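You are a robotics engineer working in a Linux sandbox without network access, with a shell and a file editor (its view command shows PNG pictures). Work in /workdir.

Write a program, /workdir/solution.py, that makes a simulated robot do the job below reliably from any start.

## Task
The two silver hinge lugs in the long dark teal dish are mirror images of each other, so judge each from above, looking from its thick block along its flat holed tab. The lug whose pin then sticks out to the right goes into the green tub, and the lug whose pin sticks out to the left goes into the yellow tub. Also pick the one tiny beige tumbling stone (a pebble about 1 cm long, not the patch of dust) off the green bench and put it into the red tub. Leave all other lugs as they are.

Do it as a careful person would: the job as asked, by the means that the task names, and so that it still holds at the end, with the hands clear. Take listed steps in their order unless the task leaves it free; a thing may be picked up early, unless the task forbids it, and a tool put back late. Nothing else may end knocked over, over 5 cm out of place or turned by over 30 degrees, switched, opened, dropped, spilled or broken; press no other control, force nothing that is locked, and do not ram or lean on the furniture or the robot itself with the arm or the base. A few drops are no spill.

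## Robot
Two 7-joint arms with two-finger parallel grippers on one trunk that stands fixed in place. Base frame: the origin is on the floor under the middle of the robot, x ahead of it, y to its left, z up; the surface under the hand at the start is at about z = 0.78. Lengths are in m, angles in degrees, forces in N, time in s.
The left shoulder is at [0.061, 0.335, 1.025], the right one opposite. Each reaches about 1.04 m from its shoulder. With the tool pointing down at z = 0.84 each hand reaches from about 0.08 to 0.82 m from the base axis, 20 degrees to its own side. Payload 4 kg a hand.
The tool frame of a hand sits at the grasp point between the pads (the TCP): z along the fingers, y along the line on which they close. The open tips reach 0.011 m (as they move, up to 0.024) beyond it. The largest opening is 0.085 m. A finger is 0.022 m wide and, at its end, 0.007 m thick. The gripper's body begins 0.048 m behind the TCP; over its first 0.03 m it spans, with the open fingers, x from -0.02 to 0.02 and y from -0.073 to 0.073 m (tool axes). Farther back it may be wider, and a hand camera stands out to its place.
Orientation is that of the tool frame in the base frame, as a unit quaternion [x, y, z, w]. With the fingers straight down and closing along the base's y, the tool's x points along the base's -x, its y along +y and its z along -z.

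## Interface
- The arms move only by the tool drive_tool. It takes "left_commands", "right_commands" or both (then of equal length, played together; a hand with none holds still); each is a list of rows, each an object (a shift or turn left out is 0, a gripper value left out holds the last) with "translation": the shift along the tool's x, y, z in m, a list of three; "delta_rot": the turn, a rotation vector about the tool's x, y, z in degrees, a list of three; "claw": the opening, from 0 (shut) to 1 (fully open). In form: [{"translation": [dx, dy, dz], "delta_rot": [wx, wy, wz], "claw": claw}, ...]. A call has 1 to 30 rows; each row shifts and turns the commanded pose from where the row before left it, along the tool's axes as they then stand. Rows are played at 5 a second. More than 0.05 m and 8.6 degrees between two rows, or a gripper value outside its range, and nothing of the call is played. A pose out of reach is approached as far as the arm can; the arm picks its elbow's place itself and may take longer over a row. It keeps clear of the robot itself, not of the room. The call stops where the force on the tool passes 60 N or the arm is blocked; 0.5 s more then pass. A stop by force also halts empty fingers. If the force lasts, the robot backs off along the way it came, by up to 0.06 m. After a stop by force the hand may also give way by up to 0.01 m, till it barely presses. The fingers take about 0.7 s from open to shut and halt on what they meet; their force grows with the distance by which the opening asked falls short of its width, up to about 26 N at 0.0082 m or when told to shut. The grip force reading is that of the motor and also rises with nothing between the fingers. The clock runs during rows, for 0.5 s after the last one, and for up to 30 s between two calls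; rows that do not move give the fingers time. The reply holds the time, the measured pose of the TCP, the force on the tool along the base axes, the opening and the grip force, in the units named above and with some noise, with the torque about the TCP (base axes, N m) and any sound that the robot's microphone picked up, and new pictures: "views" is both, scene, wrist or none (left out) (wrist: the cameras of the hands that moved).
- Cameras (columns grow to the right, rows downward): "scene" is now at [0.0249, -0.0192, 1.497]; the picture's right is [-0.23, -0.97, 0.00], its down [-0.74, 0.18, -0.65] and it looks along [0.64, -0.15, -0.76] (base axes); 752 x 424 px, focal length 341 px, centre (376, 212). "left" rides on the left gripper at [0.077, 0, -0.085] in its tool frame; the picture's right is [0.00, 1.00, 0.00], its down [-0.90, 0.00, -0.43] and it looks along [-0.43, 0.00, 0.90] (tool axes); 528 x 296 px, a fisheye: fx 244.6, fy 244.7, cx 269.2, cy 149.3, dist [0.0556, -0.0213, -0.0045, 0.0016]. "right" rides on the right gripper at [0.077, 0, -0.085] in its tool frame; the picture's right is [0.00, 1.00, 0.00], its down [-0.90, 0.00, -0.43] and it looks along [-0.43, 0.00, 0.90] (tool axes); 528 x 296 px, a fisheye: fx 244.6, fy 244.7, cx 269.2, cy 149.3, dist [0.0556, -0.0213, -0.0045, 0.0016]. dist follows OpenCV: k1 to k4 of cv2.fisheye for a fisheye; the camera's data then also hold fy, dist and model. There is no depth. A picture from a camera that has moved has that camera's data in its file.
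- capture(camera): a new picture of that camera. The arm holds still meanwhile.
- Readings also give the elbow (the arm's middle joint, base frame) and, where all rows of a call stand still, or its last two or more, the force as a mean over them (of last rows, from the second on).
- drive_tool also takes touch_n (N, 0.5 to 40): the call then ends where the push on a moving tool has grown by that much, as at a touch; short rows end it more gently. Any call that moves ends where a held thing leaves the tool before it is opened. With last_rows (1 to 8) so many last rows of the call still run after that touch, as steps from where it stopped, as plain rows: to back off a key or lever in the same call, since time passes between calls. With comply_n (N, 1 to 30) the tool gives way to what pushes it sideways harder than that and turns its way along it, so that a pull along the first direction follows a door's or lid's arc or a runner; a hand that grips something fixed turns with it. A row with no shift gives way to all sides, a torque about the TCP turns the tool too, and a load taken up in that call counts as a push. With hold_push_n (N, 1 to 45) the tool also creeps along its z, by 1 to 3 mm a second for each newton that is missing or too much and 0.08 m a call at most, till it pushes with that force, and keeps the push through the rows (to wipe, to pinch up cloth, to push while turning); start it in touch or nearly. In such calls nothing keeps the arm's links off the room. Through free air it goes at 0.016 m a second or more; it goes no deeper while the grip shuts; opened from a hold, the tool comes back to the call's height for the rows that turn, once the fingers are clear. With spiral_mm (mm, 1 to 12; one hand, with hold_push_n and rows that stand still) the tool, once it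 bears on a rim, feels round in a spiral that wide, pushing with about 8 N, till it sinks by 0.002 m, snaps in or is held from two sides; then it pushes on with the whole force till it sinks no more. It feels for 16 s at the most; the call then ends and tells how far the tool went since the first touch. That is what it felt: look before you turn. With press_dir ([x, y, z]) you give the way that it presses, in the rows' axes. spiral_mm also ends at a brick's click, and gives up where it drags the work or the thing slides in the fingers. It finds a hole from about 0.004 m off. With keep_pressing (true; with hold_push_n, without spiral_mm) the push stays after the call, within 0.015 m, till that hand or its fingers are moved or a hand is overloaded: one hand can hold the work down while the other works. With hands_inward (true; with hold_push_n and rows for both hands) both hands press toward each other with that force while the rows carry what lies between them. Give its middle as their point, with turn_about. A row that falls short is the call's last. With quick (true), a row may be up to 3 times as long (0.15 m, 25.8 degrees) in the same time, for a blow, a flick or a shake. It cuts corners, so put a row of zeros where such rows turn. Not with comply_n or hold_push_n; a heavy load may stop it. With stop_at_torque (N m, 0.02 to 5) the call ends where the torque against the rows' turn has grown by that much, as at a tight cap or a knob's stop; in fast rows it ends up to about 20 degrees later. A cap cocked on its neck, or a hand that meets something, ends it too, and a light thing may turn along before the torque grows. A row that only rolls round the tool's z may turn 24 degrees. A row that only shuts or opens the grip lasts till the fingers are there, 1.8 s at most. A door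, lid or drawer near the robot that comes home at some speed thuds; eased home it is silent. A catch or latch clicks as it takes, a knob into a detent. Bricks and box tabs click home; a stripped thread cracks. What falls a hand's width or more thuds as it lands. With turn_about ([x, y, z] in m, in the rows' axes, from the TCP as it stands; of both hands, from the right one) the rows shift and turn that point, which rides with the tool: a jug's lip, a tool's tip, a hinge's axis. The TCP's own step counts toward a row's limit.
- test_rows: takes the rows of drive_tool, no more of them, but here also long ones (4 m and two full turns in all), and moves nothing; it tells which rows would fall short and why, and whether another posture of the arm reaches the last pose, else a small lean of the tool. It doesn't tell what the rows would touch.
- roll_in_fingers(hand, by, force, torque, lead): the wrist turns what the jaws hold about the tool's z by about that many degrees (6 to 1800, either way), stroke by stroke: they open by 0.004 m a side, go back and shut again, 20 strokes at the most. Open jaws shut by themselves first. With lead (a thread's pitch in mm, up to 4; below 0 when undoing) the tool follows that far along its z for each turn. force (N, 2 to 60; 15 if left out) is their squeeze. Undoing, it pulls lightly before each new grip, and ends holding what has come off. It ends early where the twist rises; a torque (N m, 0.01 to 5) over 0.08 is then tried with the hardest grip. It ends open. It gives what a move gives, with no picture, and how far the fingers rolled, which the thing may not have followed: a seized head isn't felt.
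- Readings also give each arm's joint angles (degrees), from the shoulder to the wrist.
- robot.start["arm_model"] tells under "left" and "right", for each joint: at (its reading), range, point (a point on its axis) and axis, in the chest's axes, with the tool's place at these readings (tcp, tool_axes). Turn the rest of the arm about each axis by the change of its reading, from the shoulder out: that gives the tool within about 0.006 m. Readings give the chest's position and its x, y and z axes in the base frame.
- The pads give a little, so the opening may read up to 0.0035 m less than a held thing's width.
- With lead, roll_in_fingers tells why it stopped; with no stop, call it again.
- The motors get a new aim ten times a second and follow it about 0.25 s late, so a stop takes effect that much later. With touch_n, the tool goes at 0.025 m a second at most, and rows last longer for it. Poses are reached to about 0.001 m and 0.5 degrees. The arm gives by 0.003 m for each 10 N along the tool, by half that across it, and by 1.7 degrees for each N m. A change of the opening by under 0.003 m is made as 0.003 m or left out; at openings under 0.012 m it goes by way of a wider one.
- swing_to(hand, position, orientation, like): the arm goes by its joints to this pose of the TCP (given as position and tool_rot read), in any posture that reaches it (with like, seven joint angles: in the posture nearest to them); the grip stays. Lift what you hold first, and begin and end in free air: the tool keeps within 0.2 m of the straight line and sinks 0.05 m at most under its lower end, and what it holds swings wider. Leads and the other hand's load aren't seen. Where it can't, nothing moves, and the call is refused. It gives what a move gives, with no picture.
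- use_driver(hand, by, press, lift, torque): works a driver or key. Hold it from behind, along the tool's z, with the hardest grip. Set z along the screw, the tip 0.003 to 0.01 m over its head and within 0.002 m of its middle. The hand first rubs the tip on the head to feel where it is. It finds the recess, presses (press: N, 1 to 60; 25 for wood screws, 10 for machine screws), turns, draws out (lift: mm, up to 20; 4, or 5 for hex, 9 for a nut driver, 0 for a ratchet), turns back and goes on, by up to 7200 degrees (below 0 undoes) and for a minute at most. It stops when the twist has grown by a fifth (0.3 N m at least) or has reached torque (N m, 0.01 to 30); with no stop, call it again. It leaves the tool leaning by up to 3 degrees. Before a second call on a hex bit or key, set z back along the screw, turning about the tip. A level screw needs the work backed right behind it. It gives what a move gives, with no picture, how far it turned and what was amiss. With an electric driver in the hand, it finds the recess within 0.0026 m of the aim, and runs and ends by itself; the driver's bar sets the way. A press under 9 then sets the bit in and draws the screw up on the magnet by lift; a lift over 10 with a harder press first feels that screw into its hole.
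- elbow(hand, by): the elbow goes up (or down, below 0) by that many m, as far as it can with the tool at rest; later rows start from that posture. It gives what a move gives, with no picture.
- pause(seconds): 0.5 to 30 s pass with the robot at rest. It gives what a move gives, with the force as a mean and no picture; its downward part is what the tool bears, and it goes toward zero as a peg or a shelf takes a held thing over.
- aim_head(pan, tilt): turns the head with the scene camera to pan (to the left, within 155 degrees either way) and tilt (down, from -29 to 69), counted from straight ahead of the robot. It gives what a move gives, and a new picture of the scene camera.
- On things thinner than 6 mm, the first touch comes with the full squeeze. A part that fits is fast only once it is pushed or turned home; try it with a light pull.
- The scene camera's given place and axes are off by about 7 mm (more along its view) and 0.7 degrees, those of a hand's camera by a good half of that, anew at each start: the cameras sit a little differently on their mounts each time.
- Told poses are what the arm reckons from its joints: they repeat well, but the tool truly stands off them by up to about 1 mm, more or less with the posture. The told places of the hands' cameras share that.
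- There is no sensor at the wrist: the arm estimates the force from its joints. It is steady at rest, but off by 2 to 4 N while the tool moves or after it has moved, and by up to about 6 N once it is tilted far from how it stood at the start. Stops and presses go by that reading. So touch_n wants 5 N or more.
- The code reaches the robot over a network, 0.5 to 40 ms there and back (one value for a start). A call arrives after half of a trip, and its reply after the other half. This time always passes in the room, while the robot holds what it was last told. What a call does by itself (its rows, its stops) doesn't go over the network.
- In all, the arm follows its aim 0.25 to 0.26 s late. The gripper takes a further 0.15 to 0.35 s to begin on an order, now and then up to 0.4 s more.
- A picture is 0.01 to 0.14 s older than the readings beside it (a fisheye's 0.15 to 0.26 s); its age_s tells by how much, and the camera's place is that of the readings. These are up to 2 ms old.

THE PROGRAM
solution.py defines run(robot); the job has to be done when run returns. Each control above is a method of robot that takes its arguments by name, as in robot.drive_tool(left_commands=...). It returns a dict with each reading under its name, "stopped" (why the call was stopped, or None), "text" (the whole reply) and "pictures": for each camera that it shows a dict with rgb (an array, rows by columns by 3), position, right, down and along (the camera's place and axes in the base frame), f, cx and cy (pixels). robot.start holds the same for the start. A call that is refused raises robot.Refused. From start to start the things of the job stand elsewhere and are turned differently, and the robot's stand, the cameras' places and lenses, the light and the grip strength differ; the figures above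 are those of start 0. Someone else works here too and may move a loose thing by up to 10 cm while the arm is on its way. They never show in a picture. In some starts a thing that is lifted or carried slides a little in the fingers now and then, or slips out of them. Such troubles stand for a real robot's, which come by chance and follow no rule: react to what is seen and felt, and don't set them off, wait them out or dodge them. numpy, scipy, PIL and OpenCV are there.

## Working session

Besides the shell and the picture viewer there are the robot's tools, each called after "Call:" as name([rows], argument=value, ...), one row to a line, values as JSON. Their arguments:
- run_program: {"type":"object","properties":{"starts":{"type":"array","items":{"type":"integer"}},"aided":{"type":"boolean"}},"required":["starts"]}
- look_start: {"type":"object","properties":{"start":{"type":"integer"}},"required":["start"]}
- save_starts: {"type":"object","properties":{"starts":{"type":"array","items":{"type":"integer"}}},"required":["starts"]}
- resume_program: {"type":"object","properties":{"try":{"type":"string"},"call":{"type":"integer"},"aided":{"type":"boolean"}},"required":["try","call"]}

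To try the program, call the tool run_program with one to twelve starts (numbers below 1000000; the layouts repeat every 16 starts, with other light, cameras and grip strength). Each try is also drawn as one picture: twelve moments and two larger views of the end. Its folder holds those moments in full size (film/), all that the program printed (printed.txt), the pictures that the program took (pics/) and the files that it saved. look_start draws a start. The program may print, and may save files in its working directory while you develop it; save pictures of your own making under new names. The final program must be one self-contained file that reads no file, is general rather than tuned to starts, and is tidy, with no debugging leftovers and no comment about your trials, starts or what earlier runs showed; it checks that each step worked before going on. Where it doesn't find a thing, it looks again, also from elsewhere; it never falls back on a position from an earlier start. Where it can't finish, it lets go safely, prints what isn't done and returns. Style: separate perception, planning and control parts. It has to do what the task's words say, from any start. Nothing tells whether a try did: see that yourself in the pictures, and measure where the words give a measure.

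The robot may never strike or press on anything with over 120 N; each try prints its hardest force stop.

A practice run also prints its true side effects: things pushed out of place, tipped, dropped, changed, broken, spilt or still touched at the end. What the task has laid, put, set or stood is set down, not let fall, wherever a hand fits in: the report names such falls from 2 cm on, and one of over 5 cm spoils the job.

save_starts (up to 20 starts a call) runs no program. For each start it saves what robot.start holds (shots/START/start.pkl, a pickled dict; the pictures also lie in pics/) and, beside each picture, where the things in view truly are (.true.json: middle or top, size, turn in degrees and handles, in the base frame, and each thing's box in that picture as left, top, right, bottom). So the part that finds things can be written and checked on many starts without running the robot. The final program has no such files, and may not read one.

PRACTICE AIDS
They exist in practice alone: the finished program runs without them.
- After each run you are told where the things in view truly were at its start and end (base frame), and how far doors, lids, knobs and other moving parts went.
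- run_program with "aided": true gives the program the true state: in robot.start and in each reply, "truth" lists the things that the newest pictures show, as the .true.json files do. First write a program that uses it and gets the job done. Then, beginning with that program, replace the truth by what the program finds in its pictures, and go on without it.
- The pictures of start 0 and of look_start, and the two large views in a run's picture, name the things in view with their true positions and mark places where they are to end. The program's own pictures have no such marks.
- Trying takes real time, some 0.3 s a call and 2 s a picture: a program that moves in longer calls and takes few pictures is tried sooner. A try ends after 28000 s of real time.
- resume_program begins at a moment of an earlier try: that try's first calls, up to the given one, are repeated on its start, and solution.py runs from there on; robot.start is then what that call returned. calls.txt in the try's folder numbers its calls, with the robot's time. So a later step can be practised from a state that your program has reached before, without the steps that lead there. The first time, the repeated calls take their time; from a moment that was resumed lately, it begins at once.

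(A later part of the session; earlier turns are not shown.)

```bash
cd /workdir; cat src/a_head.py src/b_view.py
```

```text
"""Sort the two hinge lugs in the dish by the side of their pin, and bin the tumbling stone.

The file has five parts: the shapes of the things, perception (pictures to places),
planning (places to hand poses), control (hand poses to robot calls) and the job itself.
Lengths are in metres and angles in degrees; places are in the base frame.
"""
from dataclasses import dataclass, field, replace
from functools import cached_property, lru_cache
from itertools import chain, islice, product

import cv2
import numpy as np
from scipy import ndimage, optimize
from scipy.spatial.transform import Rotation

# ======================================================================================
# Shapes
# ======================================================================================

BENCH_Z = 0.78
FULL_OPENING = 0.085
PAD_HALF_WIDTH = 0.011
PAD_THICKNESS = 0.007

# A lug, measured from the middle of its block: "along" runs down the tab, "across" to its left.
BLOCK_HALF, BLOCK_HEIGHT = 0.0055, 0.011
TAB_END, TAB_HEIGHT, HOLE_AT = 0.0225, 0.003, 0.0172
PIN_END, PIN_HEIGHT = 0.0155, 0.007


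def unit(angle):
    """The level direction that lies this far to the left of the base's x."""
    return np.array([np.cos(np.radians(angle)), np.sin(np.radians(angle))])


def turned(xy, angle):
    """Level vectors turned to the left by the angle."""
    return xy[..., :1] * unit(angle) + xy[..., 1:2] * unit(angle + 90)


def at_height(xy, z):
    xy = np.asarray(xy, float)
    return np.concatenate([xy, np.broadcast_to(z, xy.shape[:-1])[..., None]], axis=-1)


def wrapped(angle, period=360):
    return (angle + period / 2) % period - period / 2


@dataclass(frozen=True)
class VesselShape:
    """An open vessel with sloping walls; sections are (length, width, corner radius)."""
    rim: tuple
    floor: tuple
    height: float
    wall: float
    floor_height: float = 0.004


TUB = VesselShape(rim=(0.156, 0.117, 0.026), floor=(0.118, 0.080, 0.008), height=0.055, wall=0.005)
DISH = VesselShape(rim=(0.243, 0.082, 0.039), floor=(0.212, 0.049, 0.023), height=0.045, wall=0.004)
VESSEL_SHAPES = {"dish": DISH, "green tub": TUB, "yellow tub": TUB, "red tub": TUB}


@dataclass(frozen=True, eq=False)
class Vessel:
    name: str
    xy: np.ndarray
    yaw: float
    fit: float = 1.0            # how well its outline fitted the picture, from 0 to 1
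    doubt: float = 0.0          # how far off its place may be

    @property
    def shape(self):
        return VESSEL_SHAPES[self.name]

    @property
    def floor_z(self):
        return BENCH_Z + self.shape.floor_height

    @property
    def rim_z(self):
        return BENCH_Z + self.shape.height

    def outside(self, xy, level=1.0):
        """Signed distance from the outer wall at a level from 0 (foot) to 1 (rim)."""
        shape = self.shape
        foot = np.add(shape.floor, (2 * shape.wall, 2 * shape.wall, shape.wall))
        length, width, corner = (low + level * (high - low) for low, high in zip(foot, shape.rim))
        local = np.abs(turned(np.asarray(xy) - self.xy, -self.yaw))
        along = local[..., 0] - length / 2 + corner
        across = local[..., 1] - width / 2 + corner
        return (np.hypot(np.maximum(along, 0), np.maximum(across, 0))
                + np.minimum(np.maximum(along, across), 0) - corner)

    def holds(self, xy):
        return bool(self.outside(xy, 0.0) < 0)

    def wall_height(self, xy):
        """The height of the sloping wall over each place; 0 on the floor and beside the vessel."""
        from_foot, from_rim = self.outside(xy, 0.0), self.outside(xy)
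        level = np.clip((from_foot + self.shape.wall) / (from_foot - from_rim), 0, 1)
        return np.where(from_rim < 0.003, level * self.shape.height, 0.0)


@dataclass(frozen=True, eq=False)
class Part:
    """A lug or the stone, lying on a floor at height z."""
    kind: str
    xy: np.ndarray
    z: float
    yaw: float                  # of the long side; of an upright lug, from block to tab
    length: float
    width: float
    score: float = 0.0          # how well it fitted an upright lug or a stone, from 0 to 1
    pin: str = None             # "left" or "right" for an upright lug, whose xy is its block


def tip_reach(opening):
    """How far the finger tips stand beyond the TCP: they swing on a link as they shut."""
    return np.sqrt(0.0575 ** 2 - (opening / 2 - 0.0057) ** 2) - 0.0332


def gripper_solids(opening):
    """The fingers and their links as stacks of rectangles (x from, x to, y from, y to, z)."""
    inner, tip = opening / 2, tip_reach(opening)
    pad, half = inner + PAD_THICKNESS, PAD_HALF_WIDTH
    finger = [
        [(-half, half, inner, pad, tip), (-half, half, inner, pad, tip - 0.038)],
        [(-0.009, 0.009, pad, pad + 0.007, tip - 0.006), (-0.010, 0.010, pad, pad + 0.008, tip - 0.040)],
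        [(-0.014, 0.014, inner, pad + 0.012, tip - 0.040), (-0.018, 0.018, inner, pad + 0.027, tip - 0.046),
         (-0.019, 0.019, 0.0, max(0.066, pad + 0.025), -0.068)],
    ]
    mirrored = [[(x0, x1, -y1, -y0, z) for x0, x1, y0, y1, z in solid] for solid in finger]
    body = [(-0.012, 0.012, -0.025, 0.025, -0.048), (-0.016, 0.016, -0.045, 0.045, -0.084)]
    return finger + mirrored + [body]


def surface_points(solid, spacing):
    """Points over the sides of a stack of rectangles."""
    points = []
    for low, high in zip(solid, solid[1:]):
        for x0, x1, y0, y1, z in np.linspace(low, high, int(abs(high[4] - low[4]) / spacing) + 2):
            xs = np.linspace(x0, x1, int((x1 - x0) / spacing) + 2)
            ys = np.linspace(y0, y1, int((y1 - y0) / spacing) + 2)
            points += [(x, y, z) for x in xs for y in (y0, y1)]
            points += [(x, y, z) for x in (x0, x1) for y in ys[1:-1]]
    return np.array(points)


# ======================================================================================
# Perception
# ======================================================================================

def ramp(value, low, high):
    """0 at low, 1 at high and a straight line between them."""
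    return np.clip((value - low) / (high - low), 0, 1).astype(np.float32)


def disc(radius):
    size = 2 * int(round(radius)) + 1
    return cv2.getStructuringElement(cv2.MORPH_ELLIPSE, (size, size))


def bilinear(image, pixels):
    """The values of a one-channel image at (column, row) places."""
    return ndimage.map_coordinates(image, [pixels[..., 1], pixels[..., 0]], order=1, mode="nearest")


def to_pixels(picture, rays):
    """Pixels of directions given in the camera's own axes."""
    x, y, z = np.moveaxis(rays, -1, 0)
    if picture.get("model") == "fisheye":
        radius = np.maximum(np.hypot(x, y), 1e-9)
        angle = np.arctan2(radius, z)
        scale = angle * np.polyval([*picture["dist"][::-1], 1], angle ** 2) / radius
    else:
        scale = 1 / np.maximum(z, 1e-6)
    return np.stack([picture["cx"] + picture["f"] * x * scale,
                     picture["cy"] + picture.get("fy", picture["f"]) * y * scale], axis=-1)


def camera_axes(picture):
    return np.array([picture["right"], picture["down"], picture["along"]], float)


def white_balance(picture):
    """Channel gains that make the pale, nearly grey things in the picture grey."""
    rgb = cv2.GaussianBlur(np.asarray(picture["rgb"], np.float32), (0, 0), 1.5).reshape(-1, 3)
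    rgb = rgb[(rgb.min(axis=1) > 70) & (rgb.max(axis=1) < 245)]
    gains = np.ones(3, np.float32)
    for limit in (0.2, 0.12, 0.08):
        balanced = rgb * gains
        grey = rgb[np.ptp(balanced, axis=1) < limit * balanced.max(axis=1)]
        if len(grey) > 200:
            gains = np.median(grey[:, 1:2] / grey, axis=0)
    return gains


@dataclass(frozen=True, eq=False)
class Shot:
    """A picture of a hand's camera, with the state of that hand."""
    picture: dict
    tcp: np.ndarray
    rotation: np.ndarray
    opening: float

    @property
    def axes(self):
        """The camera's axes in the tool frame."""
        return camera_axes(self.picture) @ self.rotation

    @property
    def told_mount(self):
        return (np.asarray(self.picture["position"]) - self.tcp) @ self.rotation


def fingertip_outline(opening):
    """Points on the outline of both open pads, each with a step along that outline and one inward."""
    inner, half, tip = opening / 2 - 0.0005, 0.0098, tip_reach(opening)
    x_step, y_step, z_step = 0.001 * np.eye(3)
    outline = [((half, inner + y, tip), y_step, -z_step) for y in np.linspace(0.0015, 0.006, 6)]
    outline += [((half, inner + 0.008, tip - back), z_step, -y_step) for back in np.linspace(0.001, 0.005, 6)]
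    outline += [((x, inner, tip), x_step, y_step) for x in np.linspace(-0.006, 0.007, 8)]
    outline += [((-half, inner, tip - back), z_step, y_step) for back in np.linspace(0.008, 0.03, 8)]
    outline = np.array(outline)
    return np.moveaxis(np.concatenate([outline, outline * (1, -1, 1)]), 1, 0)


def calibrate_mount(shot):
    """How far the camera sits from its told place, by the dark open fingers, and the misfit in pixels."""
    brightness = cv2.GaussianBlur(np.asarray(shot.picture["rgb"], np.float32).mean(axis=2), (0, 0), 0.6)
    edge, along, inward = fingertip_outline(shot.opening)
    told = shot.told_mount

    def pixels(points, shift):
        return to_pixels(shot.picture, (points - told - shift[..., None, :] / 1000) @ shot.axes.T)

    none = np.zeros(3)
    tangent = pixels(edge + along, none) - pixels(edge, none)
    normal = tangent[:, ::-1] * (1, -1) / np.linalg.norm(tangent, axis=1, keepdims=True)
    normal *= np.sign(np.sum(normal * (pixels(edge, none) - pixels(edge + inward, none)), axis=1, keepdims=True))

    shifts = np.array(list(product(range(-12, 13), range(-12, 13), range(-18, 19))), float)
    places = pixels(edge, shifts)
    inside, outside = bilinear(brightness, places - 2 * normal), bilinear(brightness, places + 2 * normal)
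    shift = shifts[np.argmax(((outside - inside) / (outside + inside + 10)).mean(axis=1))]

    across = np.linspace(-3, 3, 25)
    for _ in range(3):
        places = pixels(edge, shift)
        profiles = bilinear(brightness, places[:, None] + across[:, None] * normal[:, None])
        rise = np.maximum(np.gradient(profiles, axis=1), 0) ** 2 + 1e-6
        seen = places + normal * (rise @ across / rise.sum(axis=1))[:, None]
        result = optimize.least_squares(lambda shift: np.sum((pixels(edge, shift) - seen) * normal, axis=1),
                                        shift, loss="soft_l1", f_scale=0.3)
        shift = result.x
    return shift / 1000, float(np.abs(result.fun).mean())


class View:
    """A colour-balanced picture with its camera's place, and what in it is hidden."""

    def __init__(self, picture, gains, shot=None, shift=None):
        self.picture, self.shot, self.shift = picture, shot, shift
        self.rgb = np.asarray(picture["rgb"], np.float32) * gains / np.float32(255)
        self.axes = camera_axes(picture)
        self.position = np.asarray(picture["position"]) + (shot.rotation @ shift if shot else 0)

    def project(self, points):
        return to_pixels(self.picture, (points - self.position) @ self.axes.T)

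    def slid(self, points, z):
        """Where the sight lines through the points meet the level z."""
        rays = points - self.position
        return self.position[:2] + rays[..., :2] * (z - self.position[2]) / rays[..., 2:]

    @cached_property
    def visible(self):
        """1 where the picture shows the room, 0 on the gripper and outside the lens's circle."""
        visible = (cv2.blur(self.rgb.max(axis=2), (5, 5)) > 0.03).astype(np.uint8)
        for solid in gripper_solids(self.shot.opening) if self.shot else ():
            rays = surface_points(solid, 0.02) - self.shot.told_mount - self.shift
            pixels = to_pixels(self.picture, rays @ self.shot.axes.T)
            cv2.fillConvexPoly(visible, cv2.convexHull(np.round(pixels).astype(np.int32)), 0)
        return cv2.erode(visible, disc(3)).astype(np.float32)

    @cached_property
    def hsv(self):
        return cv2.cvtColor(cv2.GaussianBlur(self.rgb, (0, 0), 1.0), cv2.COLOR_RGB2HSV)

    @cached_property
    def bench_hue(self):
        hue, saturation, _ = np.moveaxis(self.hsv, -1, 0)
        bench = hue[(np.abs(hue - 167) < 14) & (saturation > 0.3) & (self.visible > 0)]
        return float(np.median(bench)) if len(bench) > 500 else 168.0

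    def coloured(self, name):
        """How much each pixel has the colour of the bench or of that vessel, from 0 to 1."""
        hue, saturation, _ = np.moveaxis(self.hsv, -1, 0)
        middle, spread, least = {
            "bench": (self.bench_hue, 14, 0.07), "dish": (self.bench_hue + 22, 13, 0.14),
            "green tub": (133, 16, 0.16), "yellow tub": (42, 14, 0.25), "red tub": (3, 14, 0.25),
        }[name]
        return (ramp(np.abs(wrapped(hue - middle)), spread + 3, spread - 3)
                * ramp(saturation, 0.7 * least, 1.3 * least))


class HandCamera:
    """Turns the shots of one hand into views, with its colour cast and mounting error taken out."""

    def __init__(self, shot):
        self.gains = white_balance(shot.picture)
        self.shift, self.misfit = np.zeros(3), np.inf
        self.calibrate(shot)

    @property
    def calibrated(self):
        return self.misfit < 0.8

    def calibrate(self, shot):
        if shot.opening > FULL_OPENING - 0.005:
            shift, misfit = calibrate_mount(shot)
            if misfit < self.misfit:
                self.shift, self.misfit = shift, misfit

    def view(self, shot):
        return View(shot.picture, self.gains, shot, self.shift)


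class Plan:
    """A view redrawn as seen from straight above, true for things at the level z."""

    def __init__(self, view, centre, half_size, z, cell):
        self.view, self.z, self.cell = view, z, cell
        self.corner = np.asarray(centre) - half_size
        counts = np.round(2 * np.broadcast_to(half_size, 2) / cell).astype(int) + 1
        self.xy = self.corner + cell * np.moveaxis(np.indices(counts), 0, -1)
        self.pixels = view.project(at_height(self.xy, z)).astype(np.float32)
        self.visible = cv2.remap(view.visible, self.pixels, None, cv2.INTER_LINEAR) > 0.99

    def draw(self, image):
        return cv2.remap(image, self.pixels, None, cv2.INTER_LINEAR, borderMode=cv2.BORDER_REPLICATE)

    def read(self, grid, xy):
        return bilinear(grid, ((xy - self.corner) / self.cell)[..., ::-1])


def silhouette_distance(view, vessel, xy):
    """Signed distance from the vessel's outline in a plan of that view at the rim's level."""
    points = at_height(xy, vessel.rim_z)
    return np.min([vessel.outside(view.slid(points, BENCH_Z + level * vessel.shape.height), level)
                   for level in (0.1, 0.5, 1.0)], axis=0)


def find_vessel(view, name, centre, half_size):
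    """The vessel whose outline best fits its colour within this part of the bench, or None."""
    vessel = Vessel(name, np.zeros(2), 0.0)
    margin = vessel.shape.rim[0] / 2 + 0.03
    colour = view.coloured(name)

    coarse = Plan(view, centre, np.add(half_size, margin), vessel.rim_z, 0.005)
    evidence = (2 * coarse.draw(colour) - 1) * coarse.visible
    span = int(margin / coarse.cell)
    stencil_xy = coarse.cell * (np.moveaxis(np.indices((2 * span + 1,) * 2), 0, -1) - span)
    matches = []
    for yaw in range(0, 180, 10):
        distance = replace(vessel, yaw=yaw).outside(stencil_xy)
        stencil = (distance < 0).astype(np.float32) - ((distance > 0) & (distance < 0.025))
        match = cv2.matchTemplate(evidence, stencil.astype(np.float32), cv2.TM_CCORR)
        row, column = np.unravel_index(np.argmax(match), match.shape)
        matches.append((match[row, column], yaw, coarse.xy[row + span, column + span]))
    _, yaw, xy = max(matches, key=lambda match: match[0])

    fine = Plan(view, xy, margin, vessel.rim_z, 0.002)
    near = fine.visible & (np.abs(replace(vessel, xy=xy, yaw=yaw).outside(fine.xy) - 0.003) < 0.022)
    places, seen = fine.xy[near], fine.draw(colour)[near]
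    if seen.sum() < 300:
        return None

    def moved(change):
        return replace(vessel, xy=xy + change[:2] / 1000, yaw=yaw + change[2])

    def expected(change):
        return 0.5 - 0.5 * np.tanh(silhouette_distance(view, moved(change), places) / 0.002)

    change = optimize.least_squares(lambda change: expected(change) - seen, np.zeros(3), max_nfev=25).x
    model = expected(change)
    overlap = np.minimum(model, seen).sum() / np.maximum(model, seen).sum()
    in_sight = fine.visible[moved(change).outside(fine.xy) < 0].mean()
    fit = float(overlap * min(1.0, in_sight / 0.6))
    slant = np.linalg.norm(xy - view.position[:2]) / (view.position[2] - BENCH_Z)
    doubt = 0.003 + 0.012 * slant ** 2 + 0.06 * max(0.0, 0.85 - fit) + (0.0 if view.shot else 0.03)
    return replace(moved(change), fit=fit, doubt=doubt) if fit > 0.4 else None
```

```bash
cd /workdir; cat src/c_parts.py src/d_plan.py
```

```text
def metal_map(plan):
    """How much each cell of a plan stands out from its ground as bright or grey metal, 0 to 1."""
    rgb = plan.draw(plan.view.rgb)
    rgb[~plan.visible] = np.median(rgb[plan.visible], axis=0) if plan.visible.any() else 0
    smooth = cv2.GaussianBlur(rgb, (0, 0), 0.0005 / plan.cell)
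    white, value = smooth.min(axis=2), smooth.max(axis=2)
    saturation = (value - white) / (value + 0.01)
    ground = disc(0.010 / plan.cell)
    ground_white = cv2.morphologyEx(white, cv2.MORPH_OPEN, ground)
    ground_saturation = cv2.morphologyEx(saturation, cv2.MORPH_CLOSE, ground)
    bright = ramp(white - ground_white, 0.06, 0.30)
    grey = ramp(ground_saturation - saturation, 0.10, 0.35) * ramp(saturation, 0.25, 0.12)
    return np.maximum(bright, grey) * plan.visible


def blobs(plan, mask):
    """For each patch of the mask: its cells, middle, the yaw of its long side, length and width."""
    _, labels, stats, _ = cv2.connectedComponentsWithStats(mask.astype(np.uint8))
    for index in 1 + np.flatnonzero(stats[1:, cv2.CC_STAT_AREA] * plan.cell ** 2 > 8e-6):
        cells = labels == index
        xy = plan.xy[cells]
        long_side = np.linalg.eigh(np.cov(xy.T))[1][:, 1]
        yaw = np.degrees(np.arctan2(long_side[1], long_side[0]))
        local = turned(xy, -yaw)
        length, width = np.ptp(local, axis=0) + plan.cell
        yield cells, turned(local.min(axis=0) + local.max(axis=0), yaw) / 2, yaw, length, width


def lug_template(pin):
    """Points of an upright lug's top faces (weight above 0) and of the ground just beside them."""
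    side = 1 if pin == "left" else -1
    half, gap = BLOCK_HALF, BLOCK_HALF + 0.002
    inner = (-0.004, 0.0, 0.004)
    stretch = np.linspace(gap + 0.002, PIN_END - 0.001, 4)
    tab = np.linspace(0.010, TAB_END - half, 4)
    round_end = [(TAB_END - half, 0) + radius * unit(angle)
                 for radius in (0.004, gap) for angle in range(-60, 61, 30)]
    points = [(along, across, BLOCK_HEIGHT, 1) for along in inner for across in inner if along or across]
    points += [(along, across, TAB_HEIGHT, 1) for along in tab for across in (-0.004, 0.004)]
    points += [(*xy, TAB_HEIGHT, 1) for xy in round_end[:5]]
    points += [(0, side * across, PIN_HEIGHT, 2) for across in stretch]
    points += [(*xy, TAB_HEIGHT, -1) for xy in round_end[5:]]
    points += [(HOLE_AT, 0, TAB_HEIGHT, -3)]
    points += [(-gap, across, BLOCK_HEIGHT / 2, -1) for across in inner]
    points += [(along, across, TAB_HEIGHT, -1) for along in tab for across in (-gap, gap)]
    points += [(along, side * across, PIN_HEIGHT, -1) for along in (-0.004, 0.004) for across in stretch]
    points += [(0, -side * across, PIN_HEIGHT, -2) for across in stretch]
    points = np.array(points)
    return points[:, :2], points[:, 2], points[:, 3]


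def fit_upright_lug(view, xy, z, pin):
    """The best (score, block's place, yaw) of an upright lug with that pin near xy."""
    outline, heights, weights = lug_template(pin)
    white = cv2.GaussianBlur(view.rgb.min(axis=2), (0, 0), 0.5)
    share = np.abs(weights) / np.abs(weights).sum()
    wanted = np.sign(weights) - share @ np.sign(weights)

    def best_of(middles, yaws):
        places = np.array([middles[:, None] + turned(outline - (0.008, 0), yaw) for yaw in yaws])
        seen = bilinear(white, view.project(at_height(places, z + heights)))
        seen -= (seen @ share)[..., None]
        match = (seen * wanted) @ share / np.sqrt((seen ** 2 @ share + 1e-4) * (wanted ** 2 @ share))
        turn, place = np.unravel_index(np.argmax(match), match.shape)
        return float(match[turn, place]), middles[place], yaws[turn]

    steps = np.array(list(product(range(-5, 6), repeat=2)))
    _, middle, yaw = best_of(xy + 0.0012 * steps, np.arange(0, 360, 8.0))
    score, middle, yaw = best_of(middle + 0.0003 * steps, yaw + np.arange(-8, 8.1, 1.0))
    return score, middle - 0.008 * unit(yaw), wrapped(yaw)


def floor_under(xy, vessels):
    return next((vessel.floor_z for vessel in vessels if vessel.holds(xy)), BENCH_Z)


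def find_lugs(view, centre, radius, vessels):
    """The single lugs within a radius; an upright one gets the side of its pin."""
    plan = Plan(view, centre, radius + 0.03, BENCH_Z + 0.008, 0.0007)
    metal = metal_map(plan)
    mask = cv2.morphologyEx((metal > 0.5).astype(np.uint8), cv2.MORPH_CLOSE, disc(0.002 / plan.cell))
    saturation = plan.draw(view.hsv[..., 1])
    lugs = []
    for cells, xy, yaw, length, width in blobs(plan, mask):
        area = cells.sum() * plan.cell ** 2
        if not (90e-6 < area < 700e-6 and length < 0.042 and width > 0.007 and np.linalg.norm(xy - centre) < radius):
            continue
        if np.percentile(saturation[cells], 30) > 0.16:
            continue
        z = floor_under(xy, vessels)
        xy = view.slid(at_height(xy, plan.z), z + 0.005)
        lug = Part("lug", xy, z, yaw, length, width)
        fits = {pin: fit_upright_lug(view, xy, z, pin) for pin in ("left", "right")}
        pin, other = sorted(fits, key=lambda side: -fits[side][0])
        score, block, tab_yaw = fits[pin]
        if score > 0.72 and score > fits[other][0] + 0.08:
            lug = replace(lug, xy=block, yaw=tab_yaw, pin=pin)
        lugs.append(replace(lug, score=score))
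    return lugs


def find_stones(view, centre, radius, vessels):
    """Lone beige lumps of a pebble's size within a radius, the likeliest first."""
    plan = Plan(view, centre, radius + 0.03, BENCH_Z + 0.004, 0.0007 if radius < 0.15 else 0.001)
    red, green, blue = np.moveaxis(cv2.GaussianBlur(plan.draw(view.rgb), (0, 0), 0.0007 / plan.cell), -1, 0)
    beige = np.minimum(red, green) - blue
    lift = beige - cv2.morphologyEx(beige, cv2.MORPH_OPEN, disc(0.008 / plan.cell))
    mask = (beige > 0.03) & (lift > 0.03) & (green > 0.62 * red) & (blue > 0.4 * green) & plan.visible
    plain = plan.draw(np.maximum(view.coloured("bench"), view.coloured("red tub"))) > 0.5
    stones = []
    for cells, xy, yaw, length, width in blobs(plan, mask):
        if not (0.004 < length < 0.016 and 0.003 < width and np.linalg.norm(xy - centre) < radius):
            continue
        distance = np.linalg.norm(plan.xy - xy, axis=-1)
        around = (distance > 0.009) & (distance < 0.03) & plan.visible
        ring = around & (distance < 0.016)
        if (ring & plain).sum() < 20:
            continue
        own, ground = np.percentile(green[cells], 75), np.percentile(green[ring & plain], 75)
        _, patches = cv2.connectedComponents((cells | (green > (own + ground) / 2)).astype(np.uint8))
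        spread = distance[patches == patches[cells][0]].max()
        tint = np.percentile(beige[cells] / green[cells], 75)
        score = float(ramp(tint, 0.04, 0.13) * ramp(tint, 0.33, 0.26)       # beige, neither grey nor yellow
                      * ramp(own / ground, 1.1, 1.4) * ramp(length, 0.004, 0.007)
                      * ramp(spread, 0.012, 0.008)                          # no glint on something larger
                      * ramp(plain[ring].mean(), 0.3, 0.6)
                      * ramp(mask[around].sum() / cells.sum(), 0.9, 0.4))   # no speck among specks of dust
        if score > (0.55 if radius < 0.15 else 0.3):
            z = floor_under(xy, vessels)
            stones.append(Part("stone", view.slid(at_height(xy, plan.z), z + 0.004), z, yaw, length, width, score))
    return sorted(stones, key=lambda stone: -stone.score)


def find_clutter(view, centre, radius, vessels):
    """Points on whatever pale or metal things lie loose on the bench or in a vessel."""
    plan = Plan(view, centre, radius, BENCH_Z + 0.008, 0.001)
    metal = cv2.morphologyEx((metal_map(plan) > 0.5).astype(np.uint8), cv2.MORPH_OPEN, disc(1))
    xy = plan.xy[::2, ::2][metal[::2, ::2] > 0]
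    for vessel in vessels:
        at_rim = view.slid(at_height(xy, plan.z), vessel.rim_z)
        on_floor = (vessel.outside(xy, 0.0) < 0) & (vessel.outside(at_rim) < -0.012)
        xy = xy[on_floor | (silhouette_distance(view, vessel, at_rim) > 0.005 + vessel.doubt / 2)]
    return xy


class Bench:
    """What is known of the bench: where the vessels stand and where other parts lie."""

    def __init__(self):
        self.by_name = {}
        self.others = np.empty((0, 2))

    @property
    def vessels(self):
        return list(self.by_name.values())

    def note_vessel(self, view, name, centre, half_size):
        """Look for a vessel and keep the sighting if it is better than the last or shows a move."""
        seen, known = find_vessel(view, name, centre, half_size), self.by_name.get(name)
        if seen is None:
            return None
        moved = known and seen.fit > 0.6 and np.linalg.norm(seen.xy - known.xy) > seen.doubt + known.doubt
        if not known or moved or seen.doubt < known.doubt + 0.003:
            self.by_name[name] = seen
        return seen

    def note_vessels(self, view, centre):
        """Bring the vessels around a place up to date; returns those seen, by name."""
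        seen = {}
        for name in VESSEL_SHAPES:
            known = self.by_name.get(name)
            if known is None or np.linalg.norm(known.xy - centre) < 0.26:
                seen[name] = self.note_vessel(view, name, known.xy if known else centre, 0.14)
        return seen

    def note_others(self, view, centre):
        """Remember the parts that lie on the open bench, so as not to take them for a fallen lug."""
        xy = find_clutter(view, centre, 0.25, self.vessels)
        for vessel in self.vessels:
            xy = xy[vessel.outside(xy) > 0]
        self.others = np.concatenate([self.others, xy])

    def is_other(self, part):
        return part.z == BENCH_Z and np.sum(np.linalg.norm(self.others - part.xy, axis=1) < 0.010) > 5


# ======================================================================================
# Planning
# ======================================================================================

SHOULDERS = {"left": np.array([0.061, 0.335, 1.025]), "right": np.array([0.061, -0.335, 1.025])}
WRIST_BEHIND_TCP, WRIST_REACH = 0.31, 0.70
CAMERA_MOUNT = np.array([0.077, 0.0, -0.085])
CAMERA_SOLID = [(-0.055, 0.098, -0.035, 0.035, -0.084), (-0.055, 0.098, -0.035, 0.035, -0.090)]
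FINGERS_DOWN = Rotation.from_quat([0, 1, 0, 0])
CARRY_Z = BENCH_Z + 0.105       # a TCP this high takes the tips and their load over all rims and heaps
SURVEY_Z = BENCH_Z + 0.21
PARKING = {"left": np.array([0.42, 0.42, 1.05]), "right": np.array([0.42, -0.42, 1.05])}
LEAST_CLEARANCE = 0.002


def lean_rotation(lean):
    return Rotation.from_rotvec(np.radians([lean[1], -lean[0], 0]))


@dataclass(frozen=True, eq=False)
class Pose:
    """A place of the TCP with the fingers down, turned by a yaw and then leant along a level vector."""
    point: np.ndarray
    yaw: float
    lean: np.ndarray = field(default_factory=lambda: np.zeros(2))

    @classmethod
    def from_reading(cls, point, rotation, near_yaw):
        pointing = rotation.apply([0, 0, 1])
        slope = max(np.linalg.norm(pointing[:2]), 1e-9)
        lean = pointing[:2] / slope * np.degrees(np.arctan2(slope, -pointing[2]))
        yaw = np.degrees((lean_rotation(lean).inv() * rotation * FINGERS_DOWN.inv()).as_rotvec()[2])
        return cls(np.asarray(point, float), near_yaw + wrapped(yaw - near_yaw), lean)

    @cached_property
    def rotation(self):
        return lean_rotation(self.lean) * Rotation.from_euler("z", self.yaw, degrees=True) * FINGERS_DOWN

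    def place(self, tool_points):
        return self.point + self.rotation.apply(tool_points)

    def raised(self, by):
        return replace(self, point=self.point + (0, 0, by))

    def clear(self):
        """The same pose, lifted to the carrying height if it is lower."""
        return self.raised(max(0.0, CARRY_Z - self.point[2]))

    def toward(self, other, share):
        return Pose(self.point + share * (other.point - self.point), self.yaw + share * (other.yaw - self.yaw),
                    self.lean + share * (other.lean - self.lean))

    def gap(self, other):
        """The distance to another pose, and a bound on the turn to it."""
        return (np.linalg.norm(other.point - self.point),
                abs(other.yaw - self.yaw) + np.linalg.norm(other.lean - self.lean))


@dataclass(frozen=True)
class Reach:
    """Where a hand can get to, and how far its last joint lets it turn from its present yaw."""
    hand: str
    yaw: float
    least_yaw: float
    most_yaw: float

    def allows(self, pose):
        wrist = pose.clear().place([0, 0, -WRIST_BEHIND_TCP])
        return np.linalg.norm(wrist - SHOULDERS[self.hand]) < WRIST_REACH

    def yaws(self, yaw, period):
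        """The yaws in range that differ from this one by whole periods."""
        return np.arange(self.least_yaw + (yaw - self.least_yaw) % period, self.most_yaw, period)

    def turn_cost(self, yaw):
        """Best are small turns that leave the camera on the robot's side and the joint off its ends."""
        spare = min(yaw - self.least_yaw, self.most_yaw - yaw)
        return (abs(yaw - self.yaw) + abs(wrapped(yaw))) / 250 + 0.5 * float(ramp(spare, 45, 10))

    def leant(self, xy, pose_for):
        """The pose with the least outward lean that is in reach, or None."""
        outward = xy - SHOULDERS[self.hand][:2]
        poses = (pose_for(lean * outward / np.linalg.norm(outward)) for lean in range(0, 40, 3))
        return next(filter(self.allows, poses), None)


@lru_cache(maxsize=None)
def gripper_points(opening):
    solids = gripper_solids(opening) + [CAMERA_SOLID]
    return np.concatenate([surface_points(solid, 0.005) for solid in solids])


class Obstacles:
    """The room left for the gripper around a place, between vessel walls and loose parts."""
    CELL, HALF_SIZE, TOP = 0.002, 0.16, 0.09

    def __init__(self, centre, vessels, clutter):
        self.corner = at_height(centre - self.HALF_SIZE, BENCH_Z)
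        count = round(2 * self.HALF_SIZE / self.CELL) + 1
        xy = self.corner[:2] + self.CELL * np.moveaxis(np.indices((count, count)), 0, -1)
        cells = np.round((clutter - self.corner[:2]) / self.CELL).astype(int)
        heaped = np.zeros((count, count), np.uint8)
        heaped[tuple(cells[np.all((cells >= 0) & (cells < count), axis=1)].T)] = 1
        heaped = cv2.morphologyEx(cv2.dilate(heaped, disc(1)), cv2.MORPH_CLOSE, disc(3))
        heights = heaped * np.minimum(0.02 + 0.6 * ndimage.distance_transform_edt(heaped, self.CELL), 0.055)
        heights = np.max([heights] + [vessel.wall_height(xy) for vessel in vessels], axis=0)
        free = np.arange(0, self.TOP, self.CELL) >= heights[..., None]
        self.gaps = ndimage.distance_transform_edt(free, self.CELL) if not free.all() else free * self.TOP

    def clearance(self, pose, opening):
        cells = np.round((pose.place(gripper_points(round(opening, 3))) - self.corner) / self.CELL).astype(int)
        return self.gaps[tuple(np.clip(cells, 0, np.subtract(self.gaps.shape, 1)).T)].min()


@dataclass(frozen=True)
class Hold:
    """A way to take a part: where and along which line the pads close, and what they should meet."""
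    centre: np.ndarray
    closing_yaw: float
    opening: float
    touch_z: float              # the level on which the open finger tips come to rest
    widths: tuple               # the least and the most opening of a good grip
    cost: float


@dataclass(frozen=True)
class Approach:
    """A pose in which the hand touches down, with its opening there."""
    pose: Pose
    opening: float
    widths: tuple
    cost: float


def holds_for(part):
    if part.kind == "stone":
        centre = at_height(part.xy, part.z + 0.003)
        return [Hold(centre, part.yaw + 90 + turn, opening, part.z, (0.003, 0.013), abs(turn) / 90 + cost)
                for turn in range(-75, 91, 15) for opening, cost in ((0.022, 0.0), (0.016, 0.7))]
    centre = at_height(part.xy, part.z + 0.006)
    if part.pin:
        to_pin = at_height(unit(part.yaw + (90 if part.pin == "left" else -90)), 0)
        return [Hold(centre, part.yaw, 0.022, part.z + TAB_HEIGHT, (0.007, 0.014), 0.0),
                Hold(centre + 0.005 * to_pin, part.yaw + 90, 0.032, part.z, (0.015, 0.024), 1.5)]
    return [Hold(centre, part.yaw + 90 + turn, span + 0.012, part.z, (0.002, span + 0.004), cost)
            for turn, span, cost in ((0, part.width, 0.0), (20, part.length, 1.0), (-20, part.length, 1.0),
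                                     (90, part.length, 2.0))]


def resting_pose(centre, touch_z, opening, yaw, lean, slide=0.0):
    """The pose with a pad's lowest corner at touch_z and the centre between the pads.

    Also returns how deep behind the finger tips the centre then lies.
    """
    pose = Pose(np.zeros(3), yaw, lean)
    tip, outer = tip_reach(opening), opening / 2 + PAD_THICKNESS
    corners = [(x, y, tip) for x in (-PAD_HALF_WIDTH, PAD_HALF_WIDTH) for y in (-outer, outer)]
    tcp_z = touch_z - pose.place(corners)[:, 2].min()
    sideways, pointing = pose.place([(slide, 0, 0), (0, 0, 1)])
    along = (centre[2] - tcp_z - sideways[2]) / pointing[2]
    return replace(pose, point=centre - sideways - along * pointing), tip - along


def crowding_cost(clearance):
    return 8 * float(ramp(clearance, 0.013, LEAST_CLEARANCE)) ** 2


def plan_grasps(reach, part, obstacles):
    """The ways to take a part that keep the gripper clear of other things, the best first."""
    leans = [(0, 0)] + [(in_plane, across) for in_plane in range(-28, 29, 7) for across in (-16, -8, 0, 8, 16)
                        if in_plane or across]
    grasps = []
    for hold in holds_for(part):
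        for yaw, lean, slide in product(reach.yaws(hold.closing_yaw + 90, 180), leans, (0.0, -0.005, 0.005)):
            cost = hold.cost + reach.turn_cost(yaw) + abs(lean[0]) / 14 + abs(lean[1]) / 6 + abs(slide) / 0.008
            if len(grasps) > 20 and cost > min(grasp.cost for grasp in grasps) + 2:
                continue
            pose, depth = resting_pose(hold.centre, hold.touch_z, hold.opening, yaw,
                                       turned(np.array(lean, float), yaw), slide)
            if depth < 0.0 or not reach.allows(pose):
                continue
            clearance = obstacles.clearance(pose, hold.opening)
            if clearance > LEAST_CLEARANCE:
                cost += crowding_cost(clearance) + 2 * float(ramp(depth, 0.003, 0.0))
                grasps.append(Approach(pose, hold.opening, hold.widths, cost))
    return sorted(grasps, key=lambda grasp: grasp.cost)


def plan_set_downs(reach, xy, floor_z, held_width, obstacles):
    """The poses that set a held part down near a place, with room to open; the best first."""
    opening = held_width + 0.011
    set_downs = []
    for offset, yaw in product(product((0.0, -0.015, 0.015), repeat=2), reach.yaws(reach.yaw, 15)):
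        centre = at_height(xy + offset, floor_z + 0.004)
        pose = reach.leant(xy, lambda lean: resting_pose(centre, floor_z, opening, yaw, lean)[0])
        clearance = obstacles.clearance(pose, opening) if pose else 0.0
        if clearance > 2 * LEAST_CLEARANCE:
            cost = (crowding_cost(clearance - 0.008) + reach.turn_cost(yaw) + np.linalg.norm(offset) / 0.03
                    + np.linalg.norm(pose.lean) / 20)
            set_downs.append(Approach(pose, opening, (0.0, opening), cost))
    return sorted(set_downs, key=lambda set_down: set_down.cost)


def hiding_cost(camera, xy, vessels):
    """How much vessel walls hide a place on the bench from a camera."""
    cost = 0.0
    for vessel in vessels:
        at_rim = xy + (camera[:2] - xy) * vessel.shape.height / (camera[2] - BENCH_Z)
        cost += 3 * float(ramp(vessel.outside(at_rim) * (-1 if vessel.holds(xy) else 1), 0.018, 0.0))
    return cost


def plan_looks(reach, xy, z, wanted_yaw, vessels):
    """Poses at a height from which the hand's camera sees a place past these vessels, the best first."""
    looks = []
    for yaw, beyond in product(reach.yaws(wanted_yaw, 15), (0.025, 0.06)):
        def aimed(lean):
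            pose = Pose(at_height(xy + beyond * unit(yaw), BENCH_Z), yaw, lean)
            pointing = pose.rotation.apply([0, 0, 1])
            return replace(pose, point=pose.point + pointing * (z - BENCH_Z) / pointing[2])

        pose = reach.leant(xy, aimed)
        if pose:
            cost = abs(wrapped(yaw - wanted_yaw)) / 100 + reach.turn_cost(yaw) + 10 * beyond
            looks.append((cost + hiding_cost(pose.place(CAMERA_MOUNT), xy, vessels), pose))
    return [pose for _, pose in sorted(looks, key=lambda look: look[0])]


def places_around(xy):
    """A place and its surroundings, as a search goes through them."""
    return [xy + offset for offset in ((0, 0), (0, 0.12), (0, -0.12), (0.1, 0), (-0.08, 0))]


def places_over_bench(first):
    """Places whose surveys together cover the bench in reach, the nearest to the first one first."""
    places = [np.array(xy) for xy in product((0.58, 0.74), np.arange(-0.54, 0.55, 0.18))]
    return sorted(places, key=lambda xy: np.linalg.norm(xy - first))


def hand_for(xy):
    return "left" if xy[1] > 0 else "right"
```

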